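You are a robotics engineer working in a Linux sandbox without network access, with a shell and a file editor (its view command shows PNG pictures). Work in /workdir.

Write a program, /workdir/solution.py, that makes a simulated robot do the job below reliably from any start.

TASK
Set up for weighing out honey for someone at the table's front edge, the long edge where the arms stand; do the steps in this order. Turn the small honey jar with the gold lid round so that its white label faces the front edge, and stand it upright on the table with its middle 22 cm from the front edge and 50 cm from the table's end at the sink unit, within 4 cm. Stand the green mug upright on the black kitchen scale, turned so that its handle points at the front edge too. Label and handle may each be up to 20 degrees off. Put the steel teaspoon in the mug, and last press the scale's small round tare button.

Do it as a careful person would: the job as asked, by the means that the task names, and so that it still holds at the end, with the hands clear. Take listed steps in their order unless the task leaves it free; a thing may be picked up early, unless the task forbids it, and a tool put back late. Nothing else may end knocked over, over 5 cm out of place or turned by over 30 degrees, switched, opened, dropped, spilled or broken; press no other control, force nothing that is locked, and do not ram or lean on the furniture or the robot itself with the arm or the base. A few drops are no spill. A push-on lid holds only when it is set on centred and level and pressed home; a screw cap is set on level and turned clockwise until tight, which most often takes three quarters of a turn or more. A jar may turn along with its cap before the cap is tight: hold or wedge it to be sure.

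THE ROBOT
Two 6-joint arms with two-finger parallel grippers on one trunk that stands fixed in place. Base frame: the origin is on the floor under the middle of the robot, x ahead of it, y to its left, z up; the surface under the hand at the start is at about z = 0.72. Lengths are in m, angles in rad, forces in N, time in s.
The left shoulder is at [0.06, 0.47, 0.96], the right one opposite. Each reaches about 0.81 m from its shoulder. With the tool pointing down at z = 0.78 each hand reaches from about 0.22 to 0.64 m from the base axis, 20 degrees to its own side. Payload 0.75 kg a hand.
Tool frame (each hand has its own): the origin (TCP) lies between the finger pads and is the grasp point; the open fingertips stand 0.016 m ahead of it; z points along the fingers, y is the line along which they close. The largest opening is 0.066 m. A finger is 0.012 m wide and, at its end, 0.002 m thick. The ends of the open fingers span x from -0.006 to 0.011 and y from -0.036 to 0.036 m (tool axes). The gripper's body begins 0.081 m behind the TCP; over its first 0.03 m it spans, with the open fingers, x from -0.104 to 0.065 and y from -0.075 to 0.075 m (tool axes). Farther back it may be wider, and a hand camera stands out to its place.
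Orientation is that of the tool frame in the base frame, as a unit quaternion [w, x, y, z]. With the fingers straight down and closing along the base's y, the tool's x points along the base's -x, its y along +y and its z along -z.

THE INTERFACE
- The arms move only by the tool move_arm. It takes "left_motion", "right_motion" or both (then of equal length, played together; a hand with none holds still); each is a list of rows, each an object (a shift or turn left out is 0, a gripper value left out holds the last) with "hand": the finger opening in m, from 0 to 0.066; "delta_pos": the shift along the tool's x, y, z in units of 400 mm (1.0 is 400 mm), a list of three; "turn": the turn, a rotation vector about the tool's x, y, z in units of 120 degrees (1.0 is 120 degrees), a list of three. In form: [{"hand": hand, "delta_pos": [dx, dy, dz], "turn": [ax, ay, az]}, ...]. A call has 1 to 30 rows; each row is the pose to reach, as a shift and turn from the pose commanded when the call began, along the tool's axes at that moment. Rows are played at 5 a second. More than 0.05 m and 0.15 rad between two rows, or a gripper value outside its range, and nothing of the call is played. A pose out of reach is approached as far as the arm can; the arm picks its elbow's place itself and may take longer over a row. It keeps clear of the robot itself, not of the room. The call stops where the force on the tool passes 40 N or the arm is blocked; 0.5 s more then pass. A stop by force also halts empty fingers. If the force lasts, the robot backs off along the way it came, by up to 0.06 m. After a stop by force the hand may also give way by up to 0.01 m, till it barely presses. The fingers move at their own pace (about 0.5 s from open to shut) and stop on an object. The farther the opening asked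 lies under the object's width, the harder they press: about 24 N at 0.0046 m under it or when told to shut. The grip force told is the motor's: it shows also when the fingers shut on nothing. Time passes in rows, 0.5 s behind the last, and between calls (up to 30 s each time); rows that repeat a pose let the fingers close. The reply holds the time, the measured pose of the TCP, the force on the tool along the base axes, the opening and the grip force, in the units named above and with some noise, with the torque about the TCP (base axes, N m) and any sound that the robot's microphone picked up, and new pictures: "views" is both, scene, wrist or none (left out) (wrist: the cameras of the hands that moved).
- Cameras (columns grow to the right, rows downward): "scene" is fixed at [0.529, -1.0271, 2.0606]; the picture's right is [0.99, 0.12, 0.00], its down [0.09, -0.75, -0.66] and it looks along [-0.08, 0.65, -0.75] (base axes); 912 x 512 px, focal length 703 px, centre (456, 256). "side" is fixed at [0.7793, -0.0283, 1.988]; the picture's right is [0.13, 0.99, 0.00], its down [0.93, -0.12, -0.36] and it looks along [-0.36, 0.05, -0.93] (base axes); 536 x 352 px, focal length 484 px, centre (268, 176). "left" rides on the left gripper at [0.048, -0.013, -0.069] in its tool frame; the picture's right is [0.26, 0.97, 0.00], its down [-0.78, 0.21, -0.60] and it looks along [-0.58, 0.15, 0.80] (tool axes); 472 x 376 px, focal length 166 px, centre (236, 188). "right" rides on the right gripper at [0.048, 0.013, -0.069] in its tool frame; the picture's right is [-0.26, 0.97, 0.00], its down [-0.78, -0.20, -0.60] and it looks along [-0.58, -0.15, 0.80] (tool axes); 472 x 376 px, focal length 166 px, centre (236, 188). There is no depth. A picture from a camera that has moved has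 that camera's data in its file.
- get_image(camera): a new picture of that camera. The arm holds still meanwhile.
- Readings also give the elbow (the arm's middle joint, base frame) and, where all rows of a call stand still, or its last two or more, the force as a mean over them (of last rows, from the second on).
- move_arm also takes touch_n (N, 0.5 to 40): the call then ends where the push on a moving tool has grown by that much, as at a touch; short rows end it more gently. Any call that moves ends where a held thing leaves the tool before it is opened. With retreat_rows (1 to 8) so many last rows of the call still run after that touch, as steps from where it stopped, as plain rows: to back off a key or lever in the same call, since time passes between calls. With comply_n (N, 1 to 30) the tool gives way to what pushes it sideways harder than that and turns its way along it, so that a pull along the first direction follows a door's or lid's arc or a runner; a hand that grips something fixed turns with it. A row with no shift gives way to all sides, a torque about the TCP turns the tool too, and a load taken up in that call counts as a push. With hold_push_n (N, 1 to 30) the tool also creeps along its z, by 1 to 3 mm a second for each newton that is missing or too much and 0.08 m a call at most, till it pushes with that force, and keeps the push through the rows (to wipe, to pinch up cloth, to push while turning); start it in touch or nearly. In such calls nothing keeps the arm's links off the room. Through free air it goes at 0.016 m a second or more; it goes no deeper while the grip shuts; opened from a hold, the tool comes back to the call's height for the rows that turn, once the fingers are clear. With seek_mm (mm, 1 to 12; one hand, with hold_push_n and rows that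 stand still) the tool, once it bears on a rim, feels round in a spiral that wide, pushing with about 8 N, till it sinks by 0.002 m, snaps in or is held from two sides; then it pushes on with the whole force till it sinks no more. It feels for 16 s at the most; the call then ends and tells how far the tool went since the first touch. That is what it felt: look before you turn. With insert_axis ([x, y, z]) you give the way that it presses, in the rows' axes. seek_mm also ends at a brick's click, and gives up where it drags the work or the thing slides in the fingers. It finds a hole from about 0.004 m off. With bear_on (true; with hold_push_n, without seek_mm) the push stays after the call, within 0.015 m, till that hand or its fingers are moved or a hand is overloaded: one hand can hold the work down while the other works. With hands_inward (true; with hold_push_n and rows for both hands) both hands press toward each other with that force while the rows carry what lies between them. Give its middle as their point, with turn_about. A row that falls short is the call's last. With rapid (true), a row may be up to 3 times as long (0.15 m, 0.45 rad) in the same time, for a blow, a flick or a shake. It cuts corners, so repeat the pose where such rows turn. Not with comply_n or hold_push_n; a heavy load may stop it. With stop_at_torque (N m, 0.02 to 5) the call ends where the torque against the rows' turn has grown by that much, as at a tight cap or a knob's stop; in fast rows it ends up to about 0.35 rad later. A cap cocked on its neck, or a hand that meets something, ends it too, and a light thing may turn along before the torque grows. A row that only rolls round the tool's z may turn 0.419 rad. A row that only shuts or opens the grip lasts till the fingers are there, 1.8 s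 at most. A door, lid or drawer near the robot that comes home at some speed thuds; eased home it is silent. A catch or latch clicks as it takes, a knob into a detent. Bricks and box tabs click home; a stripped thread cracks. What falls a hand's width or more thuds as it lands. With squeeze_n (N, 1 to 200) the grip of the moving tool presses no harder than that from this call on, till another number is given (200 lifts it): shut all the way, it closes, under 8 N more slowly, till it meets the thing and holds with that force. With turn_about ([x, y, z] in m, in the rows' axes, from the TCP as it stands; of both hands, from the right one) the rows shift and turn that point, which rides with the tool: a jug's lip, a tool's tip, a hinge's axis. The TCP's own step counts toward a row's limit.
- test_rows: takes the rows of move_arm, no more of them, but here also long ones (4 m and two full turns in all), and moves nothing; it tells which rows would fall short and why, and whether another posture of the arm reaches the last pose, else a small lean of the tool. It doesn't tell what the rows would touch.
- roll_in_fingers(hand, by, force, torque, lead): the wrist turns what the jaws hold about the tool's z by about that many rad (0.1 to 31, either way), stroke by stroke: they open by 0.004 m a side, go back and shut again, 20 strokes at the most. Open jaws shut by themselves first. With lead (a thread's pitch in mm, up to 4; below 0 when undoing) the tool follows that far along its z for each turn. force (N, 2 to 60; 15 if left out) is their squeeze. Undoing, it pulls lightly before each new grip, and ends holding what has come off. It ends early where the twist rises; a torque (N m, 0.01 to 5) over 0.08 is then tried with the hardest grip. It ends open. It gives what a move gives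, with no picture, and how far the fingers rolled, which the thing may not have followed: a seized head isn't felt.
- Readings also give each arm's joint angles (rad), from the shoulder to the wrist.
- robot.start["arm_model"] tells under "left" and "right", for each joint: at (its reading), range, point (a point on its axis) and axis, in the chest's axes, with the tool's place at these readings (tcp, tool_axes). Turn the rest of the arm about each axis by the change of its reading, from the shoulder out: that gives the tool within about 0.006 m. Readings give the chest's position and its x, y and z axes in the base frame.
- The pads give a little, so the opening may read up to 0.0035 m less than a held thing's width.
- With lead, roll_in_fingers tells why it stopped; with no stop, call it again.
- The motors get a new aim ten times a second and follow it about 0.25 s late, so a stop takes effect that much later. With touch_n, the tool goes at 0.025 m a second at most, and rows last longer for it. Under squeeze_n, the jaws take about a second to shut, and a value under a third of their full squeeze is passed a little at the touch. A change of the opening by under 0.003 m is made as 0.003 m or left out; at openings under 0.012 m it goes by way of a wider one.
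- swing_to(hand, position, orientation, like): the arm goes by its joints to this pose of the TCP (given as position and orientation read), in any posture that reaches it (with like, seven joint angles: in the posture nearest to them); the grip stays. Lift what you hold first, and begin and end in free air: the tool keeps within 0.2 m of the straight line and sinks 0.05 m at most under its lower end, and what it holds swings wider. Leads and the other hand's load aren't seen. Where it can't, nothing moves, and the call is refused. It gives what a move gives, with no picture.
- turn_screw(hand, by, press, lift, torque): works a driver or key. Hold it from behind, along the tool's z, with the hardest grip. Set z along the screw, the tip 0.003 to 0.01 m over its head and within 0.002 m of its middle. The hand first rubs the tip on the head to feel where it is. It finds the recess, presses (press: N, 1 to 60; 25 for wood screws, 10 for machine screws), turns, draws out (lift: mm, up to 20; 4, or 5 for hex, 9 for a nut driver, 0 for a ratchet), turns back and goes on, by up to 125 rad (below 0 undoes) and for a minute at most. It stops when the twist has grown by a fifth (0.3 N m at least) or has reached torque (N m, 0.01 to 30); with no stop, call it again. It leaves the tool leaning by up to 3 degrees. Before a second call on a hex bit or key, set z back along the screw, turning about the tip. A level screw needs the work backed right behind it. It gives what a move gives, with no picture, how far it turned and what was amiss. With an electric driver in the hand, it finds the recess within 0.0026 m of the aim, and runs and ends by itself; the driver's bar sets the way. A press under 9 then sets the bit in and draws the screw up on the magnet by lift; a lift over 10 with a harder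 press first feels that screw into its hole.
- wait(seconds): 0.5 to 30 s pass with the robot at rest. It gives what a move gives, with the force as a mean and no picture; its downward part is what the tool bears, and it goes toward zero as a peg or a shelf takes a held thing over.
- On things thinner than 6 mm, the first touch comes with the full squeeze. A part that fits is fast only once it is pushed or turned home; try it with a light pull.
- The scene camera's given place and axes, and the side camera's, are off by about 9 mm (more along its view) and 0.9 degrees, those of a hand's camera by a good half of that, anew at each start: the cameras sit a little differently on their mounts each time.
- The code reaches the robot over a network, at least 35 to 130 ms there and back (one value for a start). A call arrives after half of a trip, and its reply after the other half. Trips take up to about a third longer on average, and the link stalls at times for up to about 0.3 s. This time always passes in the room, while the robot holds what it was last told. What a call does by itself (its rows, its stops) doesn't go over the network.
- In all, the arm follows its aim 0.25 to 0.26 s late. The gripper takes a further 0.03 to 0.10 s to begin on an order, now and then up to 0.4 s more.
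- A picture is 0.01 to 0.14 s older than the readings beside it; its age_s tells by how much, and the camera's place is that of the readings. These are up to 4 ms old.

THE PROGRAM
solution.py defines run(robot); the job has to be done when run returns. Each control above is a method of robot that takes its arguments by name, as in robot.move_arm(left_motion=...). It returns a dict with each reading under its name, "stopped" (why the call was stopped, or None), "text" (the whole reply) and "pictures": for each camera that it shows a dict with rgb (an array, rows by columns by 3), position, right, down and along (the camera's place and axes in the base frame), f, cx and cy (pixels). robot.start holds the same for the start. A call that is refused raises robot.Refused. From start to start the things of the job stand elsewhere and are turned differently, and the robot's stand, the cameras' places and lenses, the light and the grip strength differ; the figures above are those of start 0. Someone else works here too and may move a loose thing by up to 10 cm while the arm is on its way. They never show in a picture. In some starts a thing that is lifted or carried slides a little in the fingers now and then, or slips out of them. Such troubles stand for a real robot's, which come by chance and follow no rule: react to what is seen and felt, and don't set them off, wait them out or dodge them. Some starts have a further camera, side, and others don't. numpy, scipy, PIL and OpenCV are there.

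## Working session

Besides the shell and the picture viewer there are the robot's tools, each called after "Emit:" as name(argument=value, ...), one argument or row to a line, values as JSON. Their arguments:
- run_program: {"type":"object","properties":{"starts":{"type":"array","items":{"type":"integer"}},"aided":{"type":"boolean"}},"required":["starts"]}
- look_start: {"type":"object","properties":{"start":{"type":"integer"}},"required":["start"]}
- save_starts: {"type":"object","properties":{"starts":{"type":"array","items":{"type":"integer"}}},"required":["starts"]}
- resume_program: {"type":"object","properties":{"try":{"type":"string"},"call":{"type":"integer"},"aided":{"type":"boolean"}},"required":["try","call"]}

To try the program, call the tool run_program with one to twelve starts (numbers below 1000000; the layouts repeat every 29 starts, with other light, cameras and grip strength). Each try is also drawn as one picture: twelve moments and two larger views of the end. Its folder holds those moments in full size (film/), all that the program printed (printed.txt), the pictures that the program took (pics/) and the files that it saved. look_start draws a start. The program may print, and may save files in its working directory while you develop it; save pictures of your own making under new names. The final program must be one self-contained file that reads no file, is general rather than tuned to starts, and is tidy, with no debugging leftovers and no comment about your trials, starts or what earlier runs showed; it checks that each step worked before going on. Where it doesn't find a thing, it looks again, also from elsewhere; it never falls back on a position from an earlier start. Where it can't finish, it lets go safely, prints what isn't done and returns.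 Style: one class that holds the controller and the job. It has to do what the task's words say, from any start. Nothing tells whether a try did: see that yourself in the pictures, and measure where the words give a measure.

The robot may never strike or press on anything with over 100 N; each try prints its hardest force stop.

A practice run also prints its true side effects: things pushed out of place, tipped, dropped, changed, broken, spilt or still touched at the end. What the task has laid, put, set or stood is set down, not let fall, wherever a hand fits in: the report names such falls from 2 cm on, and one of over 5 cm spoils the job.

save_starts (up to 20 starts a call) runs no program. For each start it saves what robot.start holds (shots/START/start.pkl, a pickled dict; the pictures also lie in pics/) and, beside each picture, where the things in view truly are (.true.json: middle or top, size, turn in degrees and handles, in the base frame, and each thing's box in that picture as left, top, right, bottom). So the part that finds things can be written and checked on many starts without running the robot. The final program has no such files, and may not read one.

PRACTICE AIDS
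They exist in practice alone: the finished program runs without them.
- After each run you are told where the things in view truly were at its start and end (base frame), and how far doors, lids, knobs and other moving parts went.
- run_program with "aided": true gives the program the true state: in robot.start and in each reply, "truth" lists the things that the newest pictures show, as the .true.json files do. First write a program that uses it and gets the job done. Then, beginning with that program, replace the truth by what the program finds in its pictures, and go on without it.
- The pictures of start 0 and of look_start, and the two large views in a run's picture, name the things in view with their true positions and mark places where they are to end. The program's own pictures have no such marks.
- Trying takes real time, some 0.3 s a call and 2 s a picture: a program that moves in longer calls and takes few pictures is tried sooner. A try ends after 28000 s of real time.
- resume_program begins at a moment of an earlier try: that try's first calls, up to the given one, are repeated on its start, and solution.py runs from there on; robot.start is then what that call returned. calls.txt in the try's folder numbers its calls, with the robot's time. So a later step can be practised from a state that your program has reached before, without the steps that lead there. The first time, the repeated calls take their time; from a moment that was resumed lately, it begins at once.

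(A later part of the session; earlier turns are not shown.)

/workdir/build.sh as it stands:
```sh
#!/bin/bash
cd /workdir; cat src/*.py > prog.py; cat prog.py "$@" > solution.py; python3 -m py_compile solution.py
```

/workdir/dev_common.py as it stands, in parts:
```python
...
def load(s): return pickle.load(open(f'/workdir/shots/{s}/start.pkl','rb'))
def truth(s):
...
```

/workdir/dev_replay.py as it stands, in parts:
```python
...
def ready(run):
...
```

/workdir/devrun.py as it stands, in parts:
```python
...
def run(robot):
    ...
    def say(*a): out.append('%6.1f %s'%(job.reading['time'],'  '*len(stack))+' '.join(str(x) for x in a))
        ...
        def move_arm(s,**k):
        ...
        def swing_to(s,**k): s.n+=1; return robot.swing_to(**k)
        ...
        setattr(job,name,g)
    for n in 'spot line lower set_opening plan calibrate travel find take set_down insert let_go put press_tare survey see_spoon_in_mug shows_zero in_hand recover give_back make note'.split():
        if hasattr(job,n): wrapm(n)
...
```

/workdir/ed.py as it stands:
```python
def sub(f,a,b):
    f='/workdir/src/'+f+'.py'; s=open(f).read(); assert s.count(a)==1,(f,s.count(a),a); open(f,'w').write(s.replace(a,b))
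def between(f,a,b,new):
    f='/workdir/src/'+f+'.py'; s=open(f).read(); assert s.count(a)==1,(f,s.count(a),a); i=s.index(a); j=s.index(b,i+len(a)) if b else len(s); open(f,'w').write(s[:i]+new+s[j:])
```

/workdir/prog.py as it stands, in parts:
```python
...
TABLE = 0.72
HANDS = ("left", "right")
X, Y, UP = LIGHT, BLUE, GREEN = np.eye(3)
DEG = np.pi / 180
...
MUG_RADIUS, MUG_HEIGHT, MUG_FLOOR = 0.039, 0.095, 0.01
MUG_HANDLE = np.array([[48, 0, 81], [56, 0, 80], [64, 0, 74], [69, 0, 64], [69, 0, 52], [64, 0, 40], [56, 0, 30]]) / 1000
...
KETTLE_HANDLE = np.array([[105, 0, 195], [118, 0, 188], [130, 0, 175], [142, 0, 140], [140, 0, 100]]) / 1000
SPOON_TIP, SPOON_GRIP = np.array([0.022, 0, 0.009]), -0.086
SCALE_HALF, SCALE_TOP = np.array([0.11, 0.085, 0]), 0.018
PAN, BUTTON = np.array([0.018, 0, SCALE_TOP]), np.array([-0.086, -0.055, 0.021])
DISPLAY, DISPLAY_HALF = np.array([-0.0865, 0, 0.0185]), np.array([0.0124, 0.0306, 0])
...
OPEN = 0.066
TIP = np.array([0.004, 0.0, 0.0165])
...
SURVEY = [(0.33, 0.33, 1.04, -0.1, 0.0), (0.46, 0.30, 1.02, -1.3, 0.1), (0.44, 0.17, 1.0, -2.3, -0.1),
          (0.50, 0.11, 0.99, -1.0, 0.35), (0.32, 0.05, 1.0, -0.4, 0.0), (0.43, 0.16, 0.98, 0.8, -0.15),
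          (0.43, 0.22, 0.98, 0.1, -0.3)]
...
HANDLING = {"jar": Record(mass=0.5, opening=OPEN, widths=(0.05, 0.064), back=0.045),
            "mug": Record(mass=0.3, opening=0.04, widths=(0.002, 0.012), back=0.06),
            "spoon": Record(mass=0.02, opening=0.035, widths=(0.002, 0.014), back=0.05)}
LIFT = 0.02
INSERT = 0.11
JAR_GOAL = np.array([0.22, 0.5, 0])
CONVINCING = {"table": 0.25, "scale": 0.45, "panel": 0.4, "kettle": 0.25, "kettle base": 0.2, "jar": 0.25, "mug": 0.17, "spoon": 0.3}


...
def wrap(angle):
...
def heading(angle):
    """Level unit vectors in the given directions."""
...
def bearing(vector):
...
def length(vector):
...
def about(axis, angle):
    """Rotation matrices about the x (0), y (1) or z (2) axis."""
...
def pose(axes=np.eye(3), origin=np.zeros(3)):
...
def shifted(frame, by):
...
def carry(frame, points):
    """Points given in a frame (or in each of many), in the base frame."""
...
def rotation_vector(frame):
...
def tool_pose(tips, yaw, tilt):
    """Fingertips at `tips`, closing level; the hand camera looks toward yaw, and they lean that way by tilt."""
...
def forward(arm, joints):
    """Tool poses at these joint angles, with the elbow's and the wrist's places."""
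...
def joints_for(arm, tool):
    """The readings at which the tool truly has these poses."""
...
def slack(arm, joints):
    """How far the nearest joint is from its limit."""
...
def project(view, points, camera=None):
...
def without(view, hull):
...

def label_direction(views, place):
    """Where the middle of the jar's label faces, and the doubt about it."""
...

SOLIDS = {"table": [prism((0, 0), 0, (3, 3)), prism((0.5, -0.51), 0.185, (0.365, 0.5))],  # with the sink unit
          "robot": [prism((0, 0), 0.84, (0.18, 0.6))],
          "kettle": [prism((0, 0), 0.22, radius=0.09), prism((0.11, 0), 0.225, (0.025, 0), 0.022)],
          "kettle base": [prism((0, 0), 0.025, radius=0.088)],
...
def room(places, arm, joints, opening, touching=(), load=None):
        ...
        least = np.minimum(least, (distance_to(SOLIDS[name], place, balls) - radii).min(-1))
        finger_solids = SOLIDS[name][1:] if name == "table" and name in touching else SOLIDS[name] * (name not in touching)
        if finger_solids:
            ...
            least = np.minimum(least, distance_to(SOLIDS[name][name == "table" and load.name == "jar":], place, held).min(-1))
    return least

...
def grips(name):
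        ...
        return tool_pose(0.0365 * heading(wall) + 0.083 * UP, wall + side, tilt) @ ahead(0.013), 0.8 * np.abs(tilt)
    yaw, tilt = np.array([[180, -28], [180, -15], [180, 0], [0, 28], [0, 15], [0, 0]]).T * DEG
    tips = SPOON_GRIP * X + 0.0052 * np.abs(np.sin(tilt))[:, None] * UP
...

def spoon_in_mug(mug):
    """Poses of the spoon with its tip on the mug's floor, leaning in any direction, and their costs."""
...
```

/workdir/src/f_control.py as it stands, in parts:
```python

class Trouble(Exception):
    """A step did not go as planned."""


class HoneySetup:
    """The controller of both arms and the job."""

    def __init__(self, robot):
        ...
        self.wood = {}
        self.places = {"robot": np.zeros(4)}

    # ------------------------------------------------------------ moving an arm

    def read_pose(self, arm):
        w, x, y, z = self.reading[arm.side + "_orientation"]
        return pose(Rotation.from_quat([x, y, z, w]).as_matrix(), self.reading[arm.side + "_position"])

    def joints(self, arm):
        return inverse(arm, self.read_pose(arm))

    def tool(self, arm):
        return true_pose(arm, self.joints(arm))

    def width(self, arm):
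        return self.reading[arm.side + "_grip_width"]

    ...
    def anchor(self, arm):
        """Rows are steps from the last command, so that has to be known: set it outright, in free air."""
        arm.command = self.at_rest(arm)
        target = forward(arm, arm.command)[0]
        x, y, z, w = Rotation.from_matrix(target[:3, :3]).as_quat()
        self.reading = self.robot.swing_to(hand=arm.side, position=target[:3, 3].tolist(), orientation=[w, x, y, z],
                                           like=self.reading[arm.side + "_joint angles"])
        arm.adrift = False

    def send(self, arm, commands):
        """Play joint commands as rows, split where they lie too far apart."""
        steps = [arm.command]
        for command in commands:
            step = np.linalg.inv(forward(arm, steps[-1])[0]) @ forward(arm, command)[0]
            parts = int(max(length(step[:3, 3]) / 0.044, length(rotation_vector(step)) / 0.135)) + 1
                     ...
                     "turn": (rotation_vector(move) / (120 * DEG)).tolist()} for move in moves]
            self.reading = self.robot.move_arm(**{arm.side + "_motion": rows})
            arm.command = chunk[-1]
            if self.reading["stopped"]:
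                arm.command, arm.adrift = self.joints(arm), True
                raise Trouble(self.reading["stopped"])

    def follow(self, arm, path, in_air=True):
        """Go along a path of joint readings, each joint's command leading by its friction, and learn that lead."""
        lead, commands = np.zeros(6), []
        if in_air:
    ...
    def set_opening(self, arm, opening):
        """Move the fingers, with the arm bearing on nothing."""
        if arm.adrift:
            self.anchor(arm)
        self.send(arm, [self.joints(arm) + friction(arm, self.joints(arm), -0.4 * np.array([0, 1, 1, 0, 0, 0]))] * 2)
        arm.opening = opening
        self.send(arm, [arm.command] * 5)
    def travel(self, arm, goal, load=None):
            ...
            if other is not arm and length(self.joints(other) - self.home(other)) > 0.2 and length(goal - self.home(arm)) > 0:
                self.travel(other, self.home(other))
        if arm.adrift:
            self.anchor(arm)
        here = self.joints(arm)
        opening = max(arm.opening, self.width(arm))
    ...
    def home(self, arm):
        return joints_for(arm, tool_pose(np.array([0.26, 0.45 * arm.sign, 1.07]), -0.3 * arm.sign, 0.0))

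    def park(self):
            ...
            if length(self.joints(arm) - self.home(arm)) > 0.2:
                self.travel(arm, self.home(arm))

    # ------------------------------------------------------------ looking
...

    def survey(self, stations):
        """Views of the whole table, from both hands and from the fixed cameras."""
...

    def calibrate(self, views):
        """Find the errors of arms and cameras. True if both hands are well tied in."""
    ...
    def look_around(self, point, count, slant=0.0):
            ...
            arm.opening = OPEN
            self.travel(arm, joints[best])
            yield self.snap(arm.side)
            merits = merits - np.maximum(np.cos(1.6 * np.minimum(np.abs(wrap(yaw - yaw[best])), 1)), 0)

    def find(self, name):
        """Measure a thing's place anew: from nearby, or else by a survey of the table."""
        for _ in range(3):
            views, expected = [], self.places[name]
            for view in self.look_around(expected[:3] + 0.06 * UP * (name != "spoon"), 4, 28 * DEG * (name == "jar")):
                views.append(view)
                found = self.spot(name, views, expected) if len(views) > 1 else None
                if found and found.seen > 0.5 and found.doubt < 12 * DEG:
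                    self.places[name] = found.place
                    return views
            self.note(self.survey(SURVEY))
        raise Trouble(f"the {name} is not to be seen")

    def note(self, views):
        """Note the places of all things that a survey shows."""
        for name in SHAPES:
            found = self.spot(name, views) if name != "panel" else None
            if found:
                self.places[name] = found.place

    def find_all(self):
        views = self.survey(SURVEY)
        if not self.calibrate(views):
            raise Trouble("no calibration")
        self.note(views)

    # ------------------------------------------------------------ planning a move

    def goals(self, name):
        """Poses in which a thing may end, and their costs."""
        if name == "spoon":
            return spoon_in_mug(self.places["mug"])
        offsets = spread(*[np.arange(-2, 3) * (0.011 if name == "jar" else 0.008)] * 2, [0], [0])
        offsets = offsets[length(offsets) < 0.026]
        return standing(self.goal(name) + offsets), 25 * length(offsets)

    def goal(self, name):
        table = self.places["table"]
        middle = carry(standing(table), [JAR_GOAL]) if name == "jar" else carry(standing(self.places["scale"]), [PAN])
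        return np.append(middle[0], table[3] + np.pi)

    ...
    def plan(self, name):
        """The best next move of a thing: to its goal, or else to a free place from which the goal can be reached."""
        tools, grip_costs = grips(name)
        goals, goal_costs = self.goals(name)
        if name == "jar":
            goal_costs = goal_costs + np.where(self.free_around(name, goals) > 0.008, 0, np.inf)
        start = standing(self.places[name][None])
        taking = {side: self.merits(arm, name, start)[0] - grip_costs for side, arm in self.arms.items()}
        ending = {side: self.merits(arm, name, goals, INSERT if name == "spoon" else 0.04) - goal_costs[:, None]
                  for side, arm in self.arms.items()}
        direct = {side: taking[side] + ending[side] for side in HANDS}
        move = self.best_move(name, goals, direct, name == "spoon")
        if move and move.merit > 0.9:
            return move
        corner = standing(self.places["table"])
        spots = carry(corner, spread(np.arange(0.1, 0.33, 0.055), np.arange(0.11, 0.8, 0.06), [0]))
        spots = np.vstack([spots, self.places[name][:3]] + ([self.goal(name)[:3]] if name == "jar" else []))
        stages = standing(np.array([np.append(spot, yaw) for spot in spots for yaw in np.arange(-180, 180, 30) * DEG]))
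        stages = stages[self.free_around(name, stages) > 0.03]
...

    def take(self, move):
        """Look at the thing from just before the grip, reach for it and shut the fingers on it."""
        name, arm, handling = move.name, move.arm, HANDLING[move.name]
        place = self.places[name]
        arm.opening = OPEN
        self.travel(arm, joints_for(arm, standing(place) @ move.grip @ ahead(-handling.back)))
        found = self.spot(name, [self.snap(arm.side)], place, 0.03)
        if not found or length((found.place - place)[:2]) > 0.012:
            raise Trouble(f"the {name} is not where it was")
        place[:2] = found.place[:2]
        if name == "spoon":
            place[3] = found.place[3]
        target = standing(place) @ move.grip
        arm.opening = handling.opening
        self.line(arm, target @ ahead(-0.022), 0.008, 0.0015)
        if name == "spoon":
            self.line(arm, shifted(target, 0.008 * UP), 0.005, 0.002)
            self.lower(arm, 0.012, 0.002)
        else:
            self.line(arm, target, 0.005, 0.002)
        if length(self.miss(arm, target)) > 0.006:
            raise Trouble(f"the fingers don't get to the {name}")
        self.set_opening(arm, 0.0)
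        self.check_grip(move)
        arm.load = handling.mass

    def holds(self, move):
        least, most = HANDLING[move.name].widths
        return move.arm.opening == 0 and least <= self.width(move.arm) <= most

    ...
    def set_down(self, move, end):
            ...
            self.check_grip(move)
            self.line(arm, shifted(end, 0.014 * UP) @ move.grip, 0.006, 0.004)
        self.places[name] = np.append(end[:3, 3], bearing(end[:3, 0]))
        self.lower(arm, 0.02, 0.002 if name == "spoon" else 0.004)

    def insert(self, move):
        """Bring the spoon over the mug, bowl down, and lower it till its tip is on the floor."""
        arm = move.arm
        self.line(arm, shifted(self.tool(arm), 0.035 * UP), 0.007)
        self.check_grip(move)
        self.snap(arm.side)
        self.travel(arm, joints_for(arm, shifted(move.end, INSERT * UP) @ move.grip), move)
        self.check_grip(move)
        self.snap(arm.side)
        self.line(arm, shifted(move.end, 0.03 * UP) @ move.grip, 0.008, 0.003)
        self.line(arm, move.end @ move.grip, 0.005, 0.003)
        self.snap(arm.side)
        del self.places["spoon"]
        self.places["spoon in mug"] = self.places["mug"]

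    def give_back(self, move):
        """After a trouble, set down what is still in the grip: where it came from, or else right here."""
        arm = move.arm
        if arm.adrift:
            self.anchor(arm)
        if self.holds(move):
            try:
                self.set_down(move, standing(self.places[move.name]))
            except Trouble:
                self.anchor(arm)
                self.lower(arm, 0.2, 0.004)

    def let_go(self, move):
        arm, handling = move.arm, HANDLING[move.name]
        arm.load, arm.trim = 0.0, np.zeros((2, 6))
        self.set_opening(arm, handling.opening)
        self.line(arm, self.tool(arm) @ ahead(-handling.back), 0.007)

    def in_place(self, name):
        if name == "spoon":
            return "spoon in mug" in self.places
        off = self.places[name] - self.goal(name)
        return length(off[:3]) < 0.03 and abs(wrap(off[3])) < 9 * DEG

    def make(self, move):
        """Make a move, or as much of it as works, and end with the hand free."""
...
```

View /workdir/v/a.png

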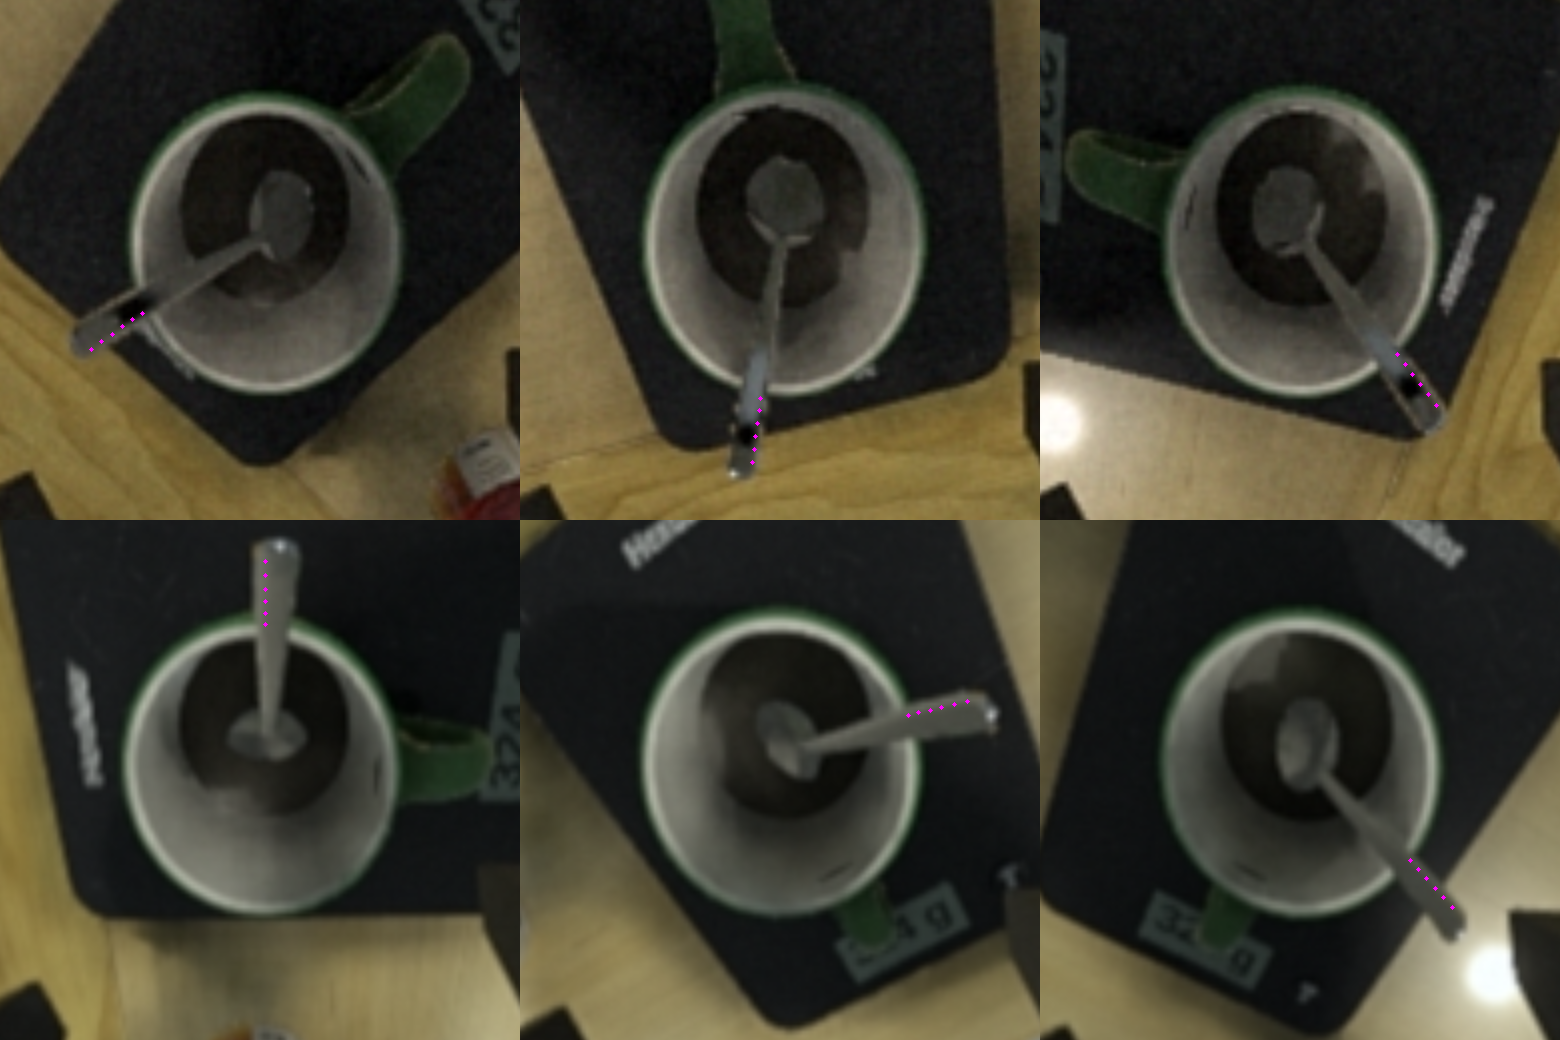

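```bash
cd /workdir && cat > e1.py <<'E'
from ed import *
sub('d_find','''def label_direction(''','''def shows_spoon_in(views, mug):
    """Whether a spoon's handle breaks the line of the mug's rim and stands out over it."""
    rim = np.array([0.0355, 0.0365, 0.0375])[:, None, None] * heading(np.array([0, 0.27, -0.27])) + MUG_HEIGHT * UP
    handle = np.linspace([0.042, 0, 0.105], [0.051, 0, 0.125], 4)
    shape = np.vstack([probes(rim[:, 0], rim[:, 1], rim[:, 2], UP, -3 * LIGHT),
                       ridge(handle, 0.009 * Y, UP, LIGHT + 2 * BLUE - GREEN)])
    return likeness(views, shape, pose(about(2, bearing(circle(180))), mug[:3]))[0].max()


def shows_zero(view, scale):
    """Whether the scale's display has figures in its middle only, as in "0 g"; None if it is hidden."""
    pixels = project(view, carry(standing(scale), DISPLAY + DISPLAY_HALF * spread(
        np.linspace(-0.6, 0.6, 9), np.linspace(-0.8, 0.8, 33), [0])).reshape(9, 33, 3))
    light, clear = np.moveaxis(remap(view.layers, pixels)[..., [0, 3]], -1, 0)
    ink = np.percentile(light, 85) - light.min(0)
    return clear.min(), ink


def label_direction(''')
E
python3 e1.py; ./build.sh devrun.py; cat > t19.py <<'E'
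from dev_replay import *
for run in ('013_start0','010_start4','013_start3','013_start8'):
    job,T=ready(run)
    for tag in ('find mug','put spoon'):
        views=[v for v in job.views if v.info['stack'][-1].startswith(tag)]
        if not views: continue
        job.places=views[0].info['places']; f=job.spot('mug',views,job.places['mug'])
        print(run,tag,len(views),'%.2f'%shows_spoon_in(views,f.place),['%.2f'%shows_spoon_in([v],f.place) for v in views])
    for v in job.views:
        if v.info['stack'][-1].startswith('press_tare'):
            f=job.spot('panel',[v],v.info['places']['scale'],.012); c,ink=shows_zero(v,f.place); print('%.2f'%f.score,c,np.int32(ink*10))
E
python3 t19.py
```

```text
013_start0 find mug 2 0.04 ['0.04', '0.09']
013_start0 put spoon 3 0.54 ['0.69', '0.40', '0.50']
0.87 1.0 [ 2 10 10  7  8  9 10  3  0  0  0  1  6  9  9  7  8  8  5  4  8 10  8  9  9  4  2  9 10  9  7  8  5]
0.87 1.0 [ 1  1  1  0  1  1  1  4 12  9  6  9 10 10  5  0  0  0  0  2 11  9  9  7 11 10  2  0  0  0  0  0  0]
010_start4 find mug 2 0.03 ['0.02', '0.16']
010_start4 put spoon 3 0.61 ['0.74', '0.73', '0.32']
0.82 1.0 [3 9 7 5 6 8 9 1 0 0 0 2 6 9 7 6 5 8 3 5 8 8 7 8 7 2 3 9 7 7 7 8 5]
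0.85 1.0 [0 0 0 0 0 0 0 6 9 6 6 7 8 8 2 0 0 0 0 4 8 8 7 7 9 8 1 0 0 0 0 0 0]
013_start3 find mug 2 0.05 ['0.24', '0.10']
013_start8 find mug 2 0.09 ['0.26', '0.03']
```

```bash
cd /workdir && cat > t19.py <<'E'
from dev_common import *
import numpy as np, collections
D=collections.defaultdict(list)
for s in range(29):
    T=truth(s); t=T['pale worktable top']['top']; c=np.array([t[0]-.373,t[1]-.731])
    for n,x in T.items():
        if 'centre' in x: D[n].append([*(np.array(x['centre'][:2])-c),*x['size'],x['centre'][2]])
for n,a in D.items():
    a=np.array(a); print(n[:28].ljust(28),len(a),'x %.2f..%.2f y %.2f..%.2f'%(a[:,0].min(),a[:,0].max(),a[:,1].min(),a[:,1].max()),a[0,2:].round(3))
E
python3 t19.py; cat t9.py
```

```text
from dev_replay import *
from dev_common import truth, load
import sys
np.set_printoptions(precision=0,suppress=True,linewidth=170)
def desc(x):
    g=x.grip; return '%s t%.0f m%.2f'%(x.arm.side[0],np.degrees(np.arcsin(-g[2,0])),x.merit)
for s in (map(int,sys.argv[1:]) if sys.argv[1:] else range(29)):
    T=truth(s)
    try: P=true_places(T)
    except KeyError as e: print(s,'missing',e); continue
    class R: start=load(s)
    job=HoneySetup(R()); job.places.update({k:v for k,v in P.items() if k!='panel'}); t0=time.time(); txt=''
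    for name in ('jar','mug','spoon'):
        txt+=' | '+name+': '
        for k in range(3):
            if job.in_place(name): break
            try: m=job.plan(name)
            except Trouble as e: txt+='FAIL'; break
            txt+=desc(m)+' q3 %.0f %.0f'%tuple(np.degrees(joints_for(m.arm,np.array([standing(job.places[name]),m.end])@m.grip)[:,2]))
            if m.into_mug: txt+=' tool tilt %.0f'%np.degrees(np.arccos(-(m.end@m.grip)[2,2])); break
            txt+=' lift %.0f'%(1e3*(true_pose(m.arm,job.carry_way(m.arm,name,m.grip,job.places[name],m.end).path[0])@np.linalg.inv(m.grip))[2,3]-720)
            job.places[name]=np.append(m.end[:3,3],bearing(m.end[:3,0])); txt+=str((job.places[name]-job.goal(name))[:2]*1e3)+' '
    print(s,txt,'%.0fs'%(time.time()-t0))Traceback (most recent call last):
  File "/workdir/t19.py", line 7, in <module>
    if 'centre' in x: D[n].append([*(np.array(x['centre'][:2])-c),*x['size'],x['centre'][2]])
                                                                   ~^^^^^^^^
KeyError: 'size'
```

```bash
cd /workdir && sed -i "s/if 'centre' in x:/if 'centre' in x and 'size' in x:/" t19.py && python3 t19.py
```

```text
honey jar                    29 x 0.31..0.39 y 0.38..0.52 [0.07  0.07  0.096 0.768]
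mug                          29 x 0.25..0.30 y 0.04..0.16 [0.116 0.078 0.095 0.767]
teaspoon                     29 x 0.11..0.30 y 0.59..0.74 [0.14  0.029 0.014 0.727]
kitchen scale                29 x 0.20..0.20 y 0.32..0.32 [0.17  0.22  0.018 0.729]
lid                          26 x 0.31..0.39 y 0.38..0.52 [0.06  0.059 0.014 0.812]
tear strip                   11 x 0.47..0.47 y 0.12..0.22 [0.065 0.009 0.012 0.725]
drink sachet                 3 x 0.49..0.51 y 0.22..1.32 [0.065 0.01  0.07  0.725]
electric kettle              4 x 0.38..0.38 y 0.91..0.91 [0.235 0.166 0.217 0.829]
cup                          1 x 0.50..0.50 y 1.21..1.21 [0.121 0.094 0.06  0.755]
saucer                       1 x 0.50..0.50 y 1.20..1.20 [0.147 0.143 0.018 0.729]
kettle base                  2 x 0.48..0.48 y 0.59..0.59 [0.187 0.187 0.025 0.732]
```

```bash
cd /workdir && cat > e1.py <<'E'
from ed import *
import re
# ---- detectors
between('d_find','def shows_spoon_in(','def label_direction(','''def shows_spoon_in(views, mug):
    """Whether a spoon's handle breaks the line of the mug's rim and stands out over it."""
    rim = np.array([0.0355, 0.0365, 0.0375])[:, None, None] * heading(np.array([0, 0.27, -0.27])) + MUG_HEIGHT * UP
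    handle = np.linspace([0.042, 0, 0.105], [0.051, 0, 0.125], 4)
    shape = np.vstack([probes(rim[:, 0], rim[:, 1], rim[:, 2], UP, -3 * LIGHT),
                       ridge(handle, 0.009 * Y, UP, LIGHT + 2 * BLUE - GREEN)])
    return likeness(views, shape, pose(about(2, bearing(circle(180))), mug[:3]))[0].max() > CONVINCING["spoon in mug"]


def shows_zero(view, scale):
    """Whether the scale's display has figures in its middle only, as with "0 g"; None if it is hidden."""
    cells = spread(np.linspace(-0.6, 0.6, 9), np.linspace(-0.8, 0.8, 33), [0]).reshape(9, 33, 3)
    layers = remap(view.layers, project(view, carry(standing(scale), DISPLAY + DISPLAY_HALF * cells)))
    ink = np.percentile(layers[..., 0], 85) - layers[..., 0].min(0)
    return None if layers[..., 3].min() < 0.9 else max(ink[:4].max(), ink[-4:].max()) < 0.5 * ink.max()


''')
sub('a_head','''"mug": 0.17, "spoon": 0.3}''','''"mug": 0.17,
              "spoon": 0.4, "spoon in mug": 0.27}''')
sub('a_head','SPOON_TIP, SPOON_GRIP = np.array([0.022, 0, 0.009]), -0.086','SPOON_TIP, SPOON_GRIP, SPOON_NECK = np.array([0.022, 0, 0.009]), -0.086, -0.042')
sub('a_head','opening=0.035, widths=(0.002, 0.014)','opening=0.024, widths=(0.002, 0.014)')
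# ---- plan
sub('e_plan','''SOLIDS = {"table": [prism((0, 0), 0, (3, 3)), prism((0.5, -0.51), 0.185, (0.365, 0.5))],  # with the sink unit
''','''SOLIDS = {"table": [prism((0, 0), 0, (3, 3))],
          "sink unit": [prism((0.5, -0.51), 0.185, (0.365, 0.5))],
''')
sub('e_plan','prism((0.11, 0), 0.225, (0.025, 0), 0.022)','prism((0.11, 0), 0.225, (0.025, 0.025), 0.022)')
between('e_plan','''        finger_solids =''','    return least','''        if name not in touching:
            least = np.minimum(least, distance_to(SOLIDS[name], place, fingers).min(-1))
        if load and (name, load.name) != ("table", "jar"):
            held = carry(tool @ np.linalg.inv(load.grip), body_points(load.name))
            least = np.minimum(least, distance_to(SOLIDS[name], place, held).min(-1))
''')
between('e_plan','    yaw, tilt = np.array([[180, -28]','def spoon_in_mug','''    along, yaw, tilt, roll = spread([SPOON_GRIP, SPOON_NECK], [np.pi, 0], np.array([-28, -15, 0, 15, 28]) * DEG,
                                    np.array([0, -20, 20, -35, 35]) * DEG).T
    axes = about(0, roll) @ tool_pose(np.zeros(3), yaw, tilt)[:, :3, :3]
    tips = np.outer(along, X) + np.outer(0.0052 * np.abs(np.sin(tilt)) + 0.011 * np.abs(np.sin(roll)), UP)
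    toward_bowl = tilt * np.cos(yaw)
    return (pose(axes, tips - axes @ TIP), 0.3 * (28 * DEG - toward_bowl) + 0.25 * (yaw == 0)
            + np.where(along == SPOON_GRIP, 1.5, 0.6) * np.abs(roll))


''')
s=open('src/f_control.py').read()
s=s.replace('''class Trouble(Exception):
    """A step did not go as planned."""


''','').replace('Trouble(','RuntimeError(').replace('except Trouble','except RuntimeError')
open('src/f_control.py','w').write(s)
F='f_control'
sub(F,'''    """The controller of both arms and the job."""
''','''    """The controller of both arms and the job. A step that doesn't go as planned raises RuntimeError."""
''')
sub(F,'''        self.places = {"robot": np.zeros(4)}

    # ------------------------------------------------------------ moving an arm
''','''        self.places = {"robot": np.zeros(4)}
        self.unsure = set()
        self.failed_grips = []
        self.clicked = False

    def persist(self, tries, action, *arguments):
        """Do something, and after a trouble do it again."""
        for _ in range(tries - 1):
            try:
                return action(*arguments)
            except RuntimeError as trouble:
                print(f"Trying again: {trouble}")
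        return action(*arguments)

    # ------------------------------------------------------------ moving an arm
''')
between(F,'        arm.command = self.at_rest(arm)\n','    def send(','''        command = self.at_rest(arm)
        target = forward(arm, command)[0]
        x, y, z, w = Rotation.from_matrix(target[:3, :3]).as_quat()
        arm.command, arm.adrift = self.joints(arm), False
        try:
            self.reading = self.robot.swing_to(hand=arm.side, position=target[:3, 3].tolist(), orientation=[w, x, y, z],
                                               like=self.reading[arm.side + "_joint angles"])
        except self.robot.Refused:
            return
        arm.command = self.joints(arm) if self.reading["stopped"] else command

''')
sub(F,'''        steps = [arm.command]
''','''        if arm.adrift:
            self.anchor(arm)
        steps = [arm.command]
''')
sub(F,'''            self.reading = self.robot.move_arm(**{arm.side + "_motion": rows})
            arm.command = chunk[-1]
            if self.reading["stopped"]:
                arm.command, arm.adrift = self.joints(arm), True
''','''            try:
                self.reading = self.robot.move_arm(**{arm.side + "_motion": rows})
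            except self.robot.Refused as refusal:
                raise RuntimeError(refusal) from None
            arm.command = chunk[-1]
            self.clicked |= "click" in self.reading["text"]
            if self.reading["stopped"]:
                arm.adrift = True
''')
sub(F,'''        if arm.adrift:
            self.anchor(arm)
        self.send(arm, [self.joints(arm) + friction''','''        self.send(arm, [self.joints(arm) + friction''')
sub(F,'''                self.travel(other, self.home(other))
        if arm.adrift:
            self.anchor(arm)
''','''                self.travel(other, self.home(other))
''')
sub(F,'-0.3 * arm.sign, 0.0))','-0.9 * arm.sign, 0.0))')
sub(F,'''                self.travel(arm, self.home(arm))
''','''                self.persist(3, self.travel, arm, self.home(arm))
''')
between(F,'    def survey(self','    def calibrate(','''    def survey(self, turn=0.0):
        """Views of the whole table, from both hands and from the fixed cameras. A turn gives other views."""
        views = []
        for arm in self.arms.values():
            arm.opening = OPEN
            for x, y, z, yaw, tilt in SURVEY:
                joints = joints_for(arm, tool_pose(np.array([x, y * arm.sign, z]), (yaw + turn) * arm.sign, tilt))
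                if slack(arm, joints) > 0:
                    self.persist(3, self.travel, arm, joints)
                    views.append(self.snap(arm.side))
        self.park()
        return views + [self.snap(name) for name in self.errors if name not in HANDS]

''')
sub(F,'''            self.travel(arm, joints[best])
            yield''','''            self.persist(3, self.travel, arm, joints[best])
            yield''')
between(F,'    def find(self, name)','    # ------------------------------------------------------------ planning','''    def find(self, name):
        """Measure a thing's place anew: from nearby, or else by surveys of the table. Gives the close views."""
        for turn in (0, 0.4, None):
            views, expected = [], self.places[name]
            for view in self.look_around(expected[:3] + 0.06 * UP * (name != "spoon"), 4, 28 * DEG * (name == "jar")):
                views.append(view)
                found = self.spot(name, views, expected) if len(views) > 1 else None
                if found and found.seen > 0.5 and found.doubt < 12 * DEG:
                    self.places[name] = found.place
                    self.unsure.discard(name)
                    return views
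            if turn is not None:
                self.note(self.survey(turn), [name])
        raise RuntimeError(f"the {name} is not to be seen")

    def note(self, views, names):
        """Note the places of those things that a survey shows."""
        for name in names:
            found = self.spot(name, views)
            if found:
                self.places[name] = found.place

    def find_all(self):
        """Calibrate and find everything, from more sides if need be."""
        views, calibrated = [], False
        for turn in (0, 0.4, -0.4):
            newest = self.survey(turn)
            views += newest
            calibrated = self.calibrate(views)
            self.note(newest, FIXED + LOOSE)
            if calibrated and all(name in self.places for name in FIXED + LOOSE):
                break
        missing = [name for name in ("table", *LOOSE) if name not in self.places]
        if missing or not calibrated:
            raise RuntimeError(f"the {missing[0]} is not to be seen" if missing else "the cameras don't agree")
        self.places["sink unit"] = self.places["table"]

    def glance(self, busy=None):
        """Look with the cameras that are at rest whether anything was moved; if so, it has to be found anew."""
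        views = [self.snap(name) for name in self.errors if not busy or name != busy.arm.side]
        for name in LOOSE:
            if name in self.places and (not busy or name != busy.name):
                found = self.spot(name, views, self.places[name])
                if found and length((found.place - self.places[name])[:2]) > 0.015:
                    self.unsure.add(name)
        if self.unsure:
            raise RuntimeError(f"the {min(self.unsure)} is not where it was")

''')
sub('a_head','JAR_GOAL =','FIXED, LOOSE = ("table", "kettle", "kettle base"), ("scale", "jar", "mug", "spoon")\nJAR_GOAL =')
sub(F,'offsets = offsets[length(offsets) < 0.026]','offsets = offsets[length(offsets) < 0.023]')
between(F,'        tools, grip_costs = grips(name)\n','        corner = standing','''        tools, grip_costs = grips(name)
        goals, goal_costs = self.goals(name)
        if name == "jar":
            goal_costs = goal_costs + np.where(self.free_around(name, goals) > 0.008, 0, np.inf)
        start = standing(self.places[name][None])
        taking = {side: self.merits(arm, name, start)[0] - grip_costs for side, arm in self.arms.items()}
        for failed in self.failed_grips:
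            if failed.name == name:
                taking[failed.arm.side] -= 0.3 * np.exp(-length(rotation_vector(np.linalg.inv(failed.grip) @ tools)) ** 2 / 0.2)
        ending = {side: self.merits(arm, name, goals, INSERT if name == "spoon" else 0.04) - goal_costs[:, None]
                  for side, arm in self.arms.items()}
        direct = {side: taking[side] + ending[side] for side in HANDS}
        move = self.best_move(name, goals, direct, name == "spoon")
        if move and move.merit > 0.9:
            return move
''')
between(F,'    def take(self, move):','    def holds(','''    def take(self, move):
        """Look at the thing from just before the grip, reach for it and shut the fingers on it."""
        name, arm, handling = move.name, move.arm, HANDLING[move.name]
        place = self.places[name]
        arm.opening = OPEN
        self.persist(3, self.travel, arm, joints_for(arm, standing(place) @ move.grip @ ahead(-handling.back)))
        self.glance(move)
        found = self.spot(name, [self.snap(arm.side)], place, 0.03)
        off = found.place - place if found else np.ones(4)
        if length(off[:2]) > 0.012 or name != "jar" and abs(wrap(off[3])) > 15 * DEG + (found.doubt if found else 0):
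            raise RuntimeError(f"the {name} is not where it was")
        place += off * [1, 1, 0, name == "spoon"]
        target = standing(place) @ move.grip
        self.failed_grips.append(move)
        arm.opening = handling.opening
        self.line(arm, target @ ahead(-0.022), 0.008, 0.0015)
        if name == "spoon":
            self.line(arm, shifted(target, 0.008 * UP), 0.005, 0.002)
            self.lower(arm, 0.012, 0.002)
        else:
            self.line(arm, target, 0.005, 0.002)
        if length(self.miss(arm, target)) > 0.006:
            raise RuntimeError(f"the fingers don't get to the {name}")
        self.persist(2, self.set_opening, arm, 0.0)
        self.check_grip(move)
        self.failed_grips.pop()
        arm.load = handling.mass

''')
sub(F,'''            self.line(arm, shifted(end, 0.014 * UP) @ move.grip, 0.006, 0.004)
''','''            if end[2, 3] > TABLE:
                self.glance(move)
            self.line(arm, shifted(end, 0.014 * UP) @ move.grip, 0.006, 0.004)
''')
between(F,'    def insert(self, move):',None,'''    def insert(self, move):
        """Bring the spoon over the mug, bowl down, and lower it till its tip is on the floor."""
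        arm = move.arm
        self.line(arm, shifted(self.tool(arm), 0.035 * UP), 0.007)
        self.check_grip(move)
        self.snap(arm.side)
        self.travel(arm, joints_for(arm, shifted(move.end, INSERT * UP) @ move.grip), move)
        self.check_grip(move)
        self.snap(arm.side)
        self.glance(move)
        self.line(arm, shifted(move.end, 0.03 * UP) @ move.grip, 0.008, 0.003)
        self.line(arm, move.end @ move.grip, 0.005, 0.003)
        self.snap(arm.side)
        self.places["spoon"] = self.places["mug"] * [1, 1, 1, 0]

    def give_back(self, move):
        """After a trouble, set down what is still in the grip: where it came from, or else right here."""
        arm, place = move.arm, self.places[move.name]
        if not self.holds(move):
            place[:2] = (self.tool(arm) @ np.linalg.inv(move.grip))[:2, 3]
            return
        try:
            if move.into_mug:
                self.travel(arm, joints_for(arm, shifted(standing(place), LIFT * UP) @ move.grip), move)
            self.set_down(move, standing(place))
        except RuntimeError:
            if self.holds(move):
                self.lower(arm, 0.2, 0.004)

    def let_go(self, move):
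        arm, handling = move.arm, HANDLING[move.name]
        arm.load, arm.trim = 0.0, np.zeros((2, 6))
        if self.width(arm) > 0.001:
            self.persist(4, self.set_opening, arm, handling.opening)
        self.persist(3, self.line, arm, self.tool(arm) @ ahead(-handling.back), 0.007)

    def make(self, move):
        """Make a move, or as much of it as works, and end with the hand free."""
        try:
            self.take(move)
            if move.into_mug:
                self.insert(move)
            else:
                self.set_down(move, move.end)
        except RuntimeError:
            if move.arm.load:
                self.give_back(move)
            raise
        finally:
            self.unsure.add(move.name)
            if move.arm.opening < OPEN or move in self.failed_grips[-1:]:
                self.let_go(move)

    # ------------------------------------------------------------ the job

    def look_again(self):
        """Find anew what may have moved. The spoon may have got into the mug, or fallen in."""
        for name in LOOSE:
            if name == "spoon" and name in self.unsure and length((self.places[name] - self.places["mug"])[:2]) < 0.15:
                if shows_spoon_in(self.find("mug"), self.places["mug"]):
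                    self.unsure.discard(name)
                    del self.places[name]
                    self.places["spoon in mug"] = self.places["mug"]
            if name in self.unsure:
                self.find(name)

    def in_place(self, name):
        if name == "spoon":
            return "spoon in mug" in self.places
        off = self.places[name] - self.goal(name)
        return length(off[:3]) < 0.028 and abs(wrap(off[3])) < (17 if self.in_place("spoon") else 9) * DEG

    def put(self, name):
        """Move a thing till it is seen in its place."""
        for _ in range(3):
            self.look_again()
            if self.in_place(name):
                return
            self.make(self.plan(name))
        raise RuntimeError(f"the {name} is not yet in its place")

    def way_to_button(self):
        """The arm and the turn of its tool that press the tare button with the most room."""
        yaw, tilt = spread(np.arange(-180, 180, 15) * DEG, np.array([-20, -10, 0, 10, 20, 30]) * DEG).T
        tools = tool_pose(carry(standing(self.places["scale"]), [BUTTON])[0], yaw, tilt)
        options = []
        for arm in self.arms.values():
            joints = joints_for(arm, np.stack([tools, shifted(tools, 0.05 * UP)]))
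            space = np.minimum(room(self.places, arm, joints[0], 0, ("scale", "table")), room(self.places, arm, joints[1], OPEN))
            merit = np.minimum(slack(arm, joints).min(0) / 0.3, 1) + np.minimum(space / 0.03, 1) * 2 - np.abs(tilt)
            merit[(slack(arm, joints).min(0) < 0.03) | (space < 0.005)] = -np.inf
            options.append((merit.max(), arm, tools[merit.argmax()]))
        merit, arm, tool = max(options, key=lambda option: option[0])
        if merit == -np.inf:
            raise RuntimeError("no room at the tare button")
        return arm, tool

    def tare(self):
        """Press the button with shut fingers, harder each time, till the display shows zero."""
        self.look_again()
        arm, tool = self.way_to_button()
        for press in (0.006, 0.01, 0.014):
            arm.opening = OPEN
            self.travel(arm, joints_for(arm, shifted(tool, 0.05 * UP)))
            panel = self.spot("panel", [self.snap(arm.side)], self.places["scale"], 0.012)
            if not panel:
                self.unsure.add("scale")
                raise RuntimeError("the tare button is not where it was")
            target = shifted(tool, carry(standing(panel.place), [BUTTON])[0] - carry(tool, [TIP])[0])
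            self.set_opening(arm, 0.0)
            self.line(arm, shifted(target, 0.025 * UP), 0.008, 0.0015)
            self.line(arm, shifted(target, 0.01 * UP), 0.005, 0.0015)
            self.clicked = False
            try:
                self.lower(arm, 0.016, press)
            finally:
                self.line(arm, shifted(target, 0.05 * UP), 0.008)
            self.set_opening(arm, OPEN)
            mug = carry(standing(self.places["mug"]), np.vstack([body_points("mug"), MUG_HANDLE + 0.008 * Y, MUG_HANDLE - 0.008 * Y]))
            zero = shows_zero(without(self.snap(arm.side), mug), panel.place)
            if self.clicked if zero is None else zero:
                return
        raise RuntimeError("the scale doesn't show zero")

    def do(self):
        """Do the steps in their order, and again if the last look finds something moved. Gives those left undone."""
        steps = {"turn the jar and stand it in its place": lambda: self.put("jar"),
                 "stand the mug on the scale": lambda: self.put("mug"),
                 "put the spoon in the mug": lambda: self.put("spoon"),
                 "press the tare button": self.tare}
        undone = list(steps)

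        def one_round():
            undone[:] = steps
            for step in steps.values():
                self.persist(4, step)
                undone.pop(0)
            self.park()
            self.glance()

        try:
            self.find_all()
            self.persist(2, one_round)
        except Exception as trouble:
            print(f"Giving up: {trouble}. Not done: {'; '.join(undone) or 'the last check'}.")
            self.park()
''')
s=open('devrun.py').read().replace('except Trouble as e','except Exception as e').replace("press_tare survey see_spoon_in_mug shows_zero in_hand recover give_back make note","tare survey glance give_back make note look_again")
s=s.replace("except Exception as e: say('TROUBLE in',name,e); raise","except Exception as e:\n                say('TROUBLE in',name,e)\n                if not isinstance(e,RuntimeError): out.append(traceback.format_exc())\n                raise")
open('devrun.py','w').write(s)
s=open('t9.py').read().replace('except Trouble','except RuntimeError').replace("t0=time.time(); txt=''","job.places['sink unit']=P['table']; t0=time.time(); txt=''"); open('t9.py','w').write(s)
E
python3 e1.py && ./build.sh devrun.py && time python3 t9.py
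```

```text
0  | jar: l t35 m1.76 q3 61 107 lift 0[0. 0.]  | mug: r t0 m2.00 q3 77 73 lift 38[0. 0.]  | spoon: l t-15 m1.70 q3 120 82 tool tilt 67 1s
1  | jar: l t12 m2.00 q3 67 66 lift 0[0. 0.]  | mug: r t0 m2.00 q3 102 68 lift 38[0. 0.]  | spoon: l t-28 m1.79 q3 76 64 tool tilt 54 1s
2  | jar: l t12 m2.00 q3 72 82 lift 0[0. 0.]  | mug: r t0 m1.88 q3 63 57 lift 38[0. 0.]  | spoon: l t-15 m1.50 q3 111 80 tool tilt 67 1s
3  | jar: l t35 m1.22 q3 62 45 lift 0[0. 0.]  | mug: r t0 m1.65 q3 88 53 lift 38[0. 0.]  | spoon: l t-15 m1.52 q3 116 67 tool tilt 67 1s
4  | jar: l t12 m2.00 q3 66 71 lift -0[0. 0.]  | mug: r t0 m2.00 q3 83 73 lift 38[0. 0.]  | spoon: l t-28 m1.79 q3 130 64 tool tilt 54 1s
5  | jar: l t45 m1.71 q3 67 105 lift 0[0. 0.]  | mug: r t0 m2.00 q3 103 68 lift 38[0. 0.]  | spoon: l t-15 m1.67 q3 100 82 tool tilt 67 1s
6  | jar: r t12 m1.90 q3 58 68 lift -0[0. 0.]  | mug: r t0 m2.00 q3 102 112 lift 38[0. 0.]  | spoon: l t-28 m1.26 q3 95 84 lift 20[-113.  449.] r t-28 m1.78 q3 69 137 tool tilt 54 4s
7  | jar: l t24 m1.90 q3 73 103 lift -0[0. 0.]  | mug: r t0 m2.00 q3 101 72 lift 38[0. 0.]  | spoon: l t0 m1.24 q3 116 87 tool tilt 72 1s
8  | jar: l t35 m1.19 q3 44 66 lift 0[0. 0.]  | mug: r t-12 m1.78 q3 88 65 lift 38[0. 0.]  | spoon: l t-28 m1.79 q3 96 64 tool tilt 54 1s
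9  | jar: l t45 m1.68 q3 64 75 lift 0[0. 0.]  | mug: r t-12 m1.23 q3 73 66 lift 20[  -3. -211.] r t24 m1.66 q3 99 66 lift 38[0. 0.]  | spoon: l t-15 m1.32 q3 124 80 tool tilt 67 4s
10  | jar: l t12 m2.00 q3 70 96 lift 0[0. 0.]  | mug: r t0 m1.88 q3 84 57 lift 38[0. 0.]  | spoon: l t-15 m1.56 q3 62 101 tool tilt 67 1s
11  | jar: l t45 m1.71 q3 67 113 lift 0[0. 0.]  | mug: r t0 m1.89 q3 79 62 lift 38[0. 0.]  | spoon: l t-15 m1.57 q3 109 82 tool tilt 67 1s
12  | jar: l t12 m1.91 q3 59 69 lift 0[0. 0.]  | mug: r t0 m2.00 q3 86 73 lift 38[0. 0.]  | spoon: l t0 m1.54 q3 118 81 tool tilt 72 1s
13  | jar: l t24 m1.82 q3 59 67 lift 0[0. 0.]  | mug: r t0 m1.71 q3 55 57 lift 38[0. 0.]  | spoon: l t-28 m1.54 q3 128 76 tool tilt 54 1s
14  | jar: l t45 m1.69 q3 62 96 lift 0[0. 0.]  | mug: r t0 m2.00 q3 70 72 lift 38[0. 0.]  | spoon: l t-15 m1.69 q3 108 67 tool tilt 67 1s
15  | jar: l t12 m2.00 q3 67 67 lift -0[0. 0.]  | mug: r t0 m2.00 q3 100 68 lift 38[0. 0.]  | spoon: l t-26 m0.96 q3 100 83 tool tilt 55 1s
16  | jar: l t12 m2.00 q3 64 67 lift 0[0. 0.]  | mug: r t0 m2.00 q3 92 71 lift 38[0. 0.]  | spoon: l t-28 m1.79 q3 95 82 tool tilt 54 1s
17  | jar: l t12 m2.00 q3 66 66 lift 0[0. 0.]  | mug: r t0 m2.00 q3 92 73 lift 38[0. 0.]  | spoon: l t-15 m1.64 q3 120 68 tool tilt 67 1s
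18  | jar: l t12 m2.00 q3 63 88 lift 0[0. 0.]  | mug: r t0 m1.83 q3 83 57 lift 38[0. 0.]  | spoon: l t-15 m1.70 q3 85 68 tool tilt 67 1s
19  | jar: l t35 m0.98 q3 47 54 lift 0[0. 0.]  | mug: r t0 m2.00 q3 78 65 lift 38[0. 0.]  | spoon: l t-28 m1.79 q3 119 77 tool tilt 54 1s
20  | jar: l t12 m2.00 q3 64 85 lift 0[0. 0.]  | mug: r t0 m1.84 q3 86 57 lift 38[0. 0.]  | spoon: l t0 m1.54 q3 124 89 tool tilt 72 1s
21  | jar: l t45 m1.54 q3 58 98 lift 0[0. 0.]  | mug: r t0 m2.00 q3 91 68 lift 38[0. 0.]  | spoon: l t-28 m1.77 q3 117 82 tool tilt 54 1s
22  | jar: l t45 m1.71 q3 65 75 lift 0[0. 0.]  | mug: r t0 m2.00 q3 83 73 lift 38[0. 0.]  | spoon: l t-28 m1.79 q3 143 77 tool tilt 54 1s
23  | jar: l t24 m1.90 q3 63 96 lift 0[0. 0.]  | mug: r t0 m1.88 q3 84 57 lift 38[0. 0.]  | spoon: l t-15 m1.40 q3 120 92 tool tilt 67 1s
24  | jar: l t45 m1.60 q3 60 87 lift 0[0. 0.]  | mug: r t0 m2.00 q3 95 68 lift 38[0. 0.]  | spoon: l t-28 m1.79 q3 92 72 tool tilt 54 1s
25  | jar: l t12 m2.00 q3 63 82 lift 0[0. 0.]  | mug: r t0 m2.00 q3 87 73 lift 38[0. 0.]  | spoon: l t0 m1.11 q3 100 87 tool tilt 72 1s
26  | jar: l t35 m1.80 q3 64 87 lift 0[0. 0.]  | mug: r t0 m2.00 q3 100 72 lift 38[0. 0.]  | spoon: l t-15 m1.50 q3 117 68 tool tilt 67 1s
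27  | jar: l t35 m1.66 q3 57 87 lift 0[0. 0.]  | mug: r t0 m2.00 q3 85 71 lift 38[0. 0.]  | spoon: l t0 m1.41 q3 116 81 tool tilt 72 1s
28  | jar: l t35 m1.80 q3 72 65 lift -0[0. 0.]  | mug: r t24 m1.34 q3 93 56 lift 38[0. 0.]  | spoon: l t-28 m1.79 q3 135 86 tool tilt 54 1s
real	0m37.823s
user	0m36.387s
sys	0m1.491s
```

```bash
cd /workdir && cat > e1.py <<'E'
from ed import *
F='f_control'
sub('e_plan','1.5, 0.6) * np.abs(roll)','3, 0.6) * np.abs(roll)')
sub(F,'''            if move.arm.opening < OPEN or move in self.failed_grips[-1:]:
                self.let_go(move)
''','''            self.let_go(move)
''')
between(F,'    def look_again(self):','    def put(self','''    def look_again(self):
        """Find anew what may have moved."""
        for name in LOOSE:
            if name in self.unsure and not (name == "spoon" and self.spoon_is_in_mug()):
                self.find(name)

    def spoon_is_in_mug(self):
        """Look into the mug if the spoon was last near it."""
        if length((self.places["spoon"] - self.places["mug"])[:2]) > 0.15:
            return False
        self.places["spoon in mug"] = self.places["mug"]
        if not shows_spoon_in(self.find("mug"), self.places["mug"]):
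            del self.places["spoon in mug"]
            return False
        self.unsure.discard("spoon")
        del self.places["spoon"]
        return True

    def in_place(self, name):
        if name == "spoon":
            return name not in self.places
        off = self.places[name] - self.goal(name)
        return length(off[:3]) < 0.028 and abs(wrap(off[3])) < (17 if self.in_place("spoon") else 9) * DEG

''')
sub(F,'self.persist(4, step)','self.persist(5, step)')
E
python3 e1.py && ./build.sh devrun.py && python3 t9.py 15 25 6
```

```text
15  | jar: l t12 m2.00 q3 67 67 lift -0[0. 0.]  | mug: r t0 m2.00 q3 100 68 lift 38[0. 0.]  | spoon: l t0 m1.35 q3 118 115 lift 20[-91. 319.] l t-28 m1.79 q3 79 82 tool tilt 54 5s
25  | jar: l t12 m2.00 q3 63 82 lift 0[0. 0.]  | mug: r t0 m2.00 q3 87 73 lift 38[0. 0.]  | spoon: l t0 m1.11 q3 100 87 tool tilt 72 1s
6  | jar: r t12 m1.90 q3 58 68 lift -0[0. 0.]  | mug: r t0 m2.00 q3 102 112 lift 38[0. 0.]  | spoon: l t-28 m1.26 q3 95 84 lift 20[-113.  449.] r t-28 m1.78 q3 69 137 tool tilt 54 5s
```

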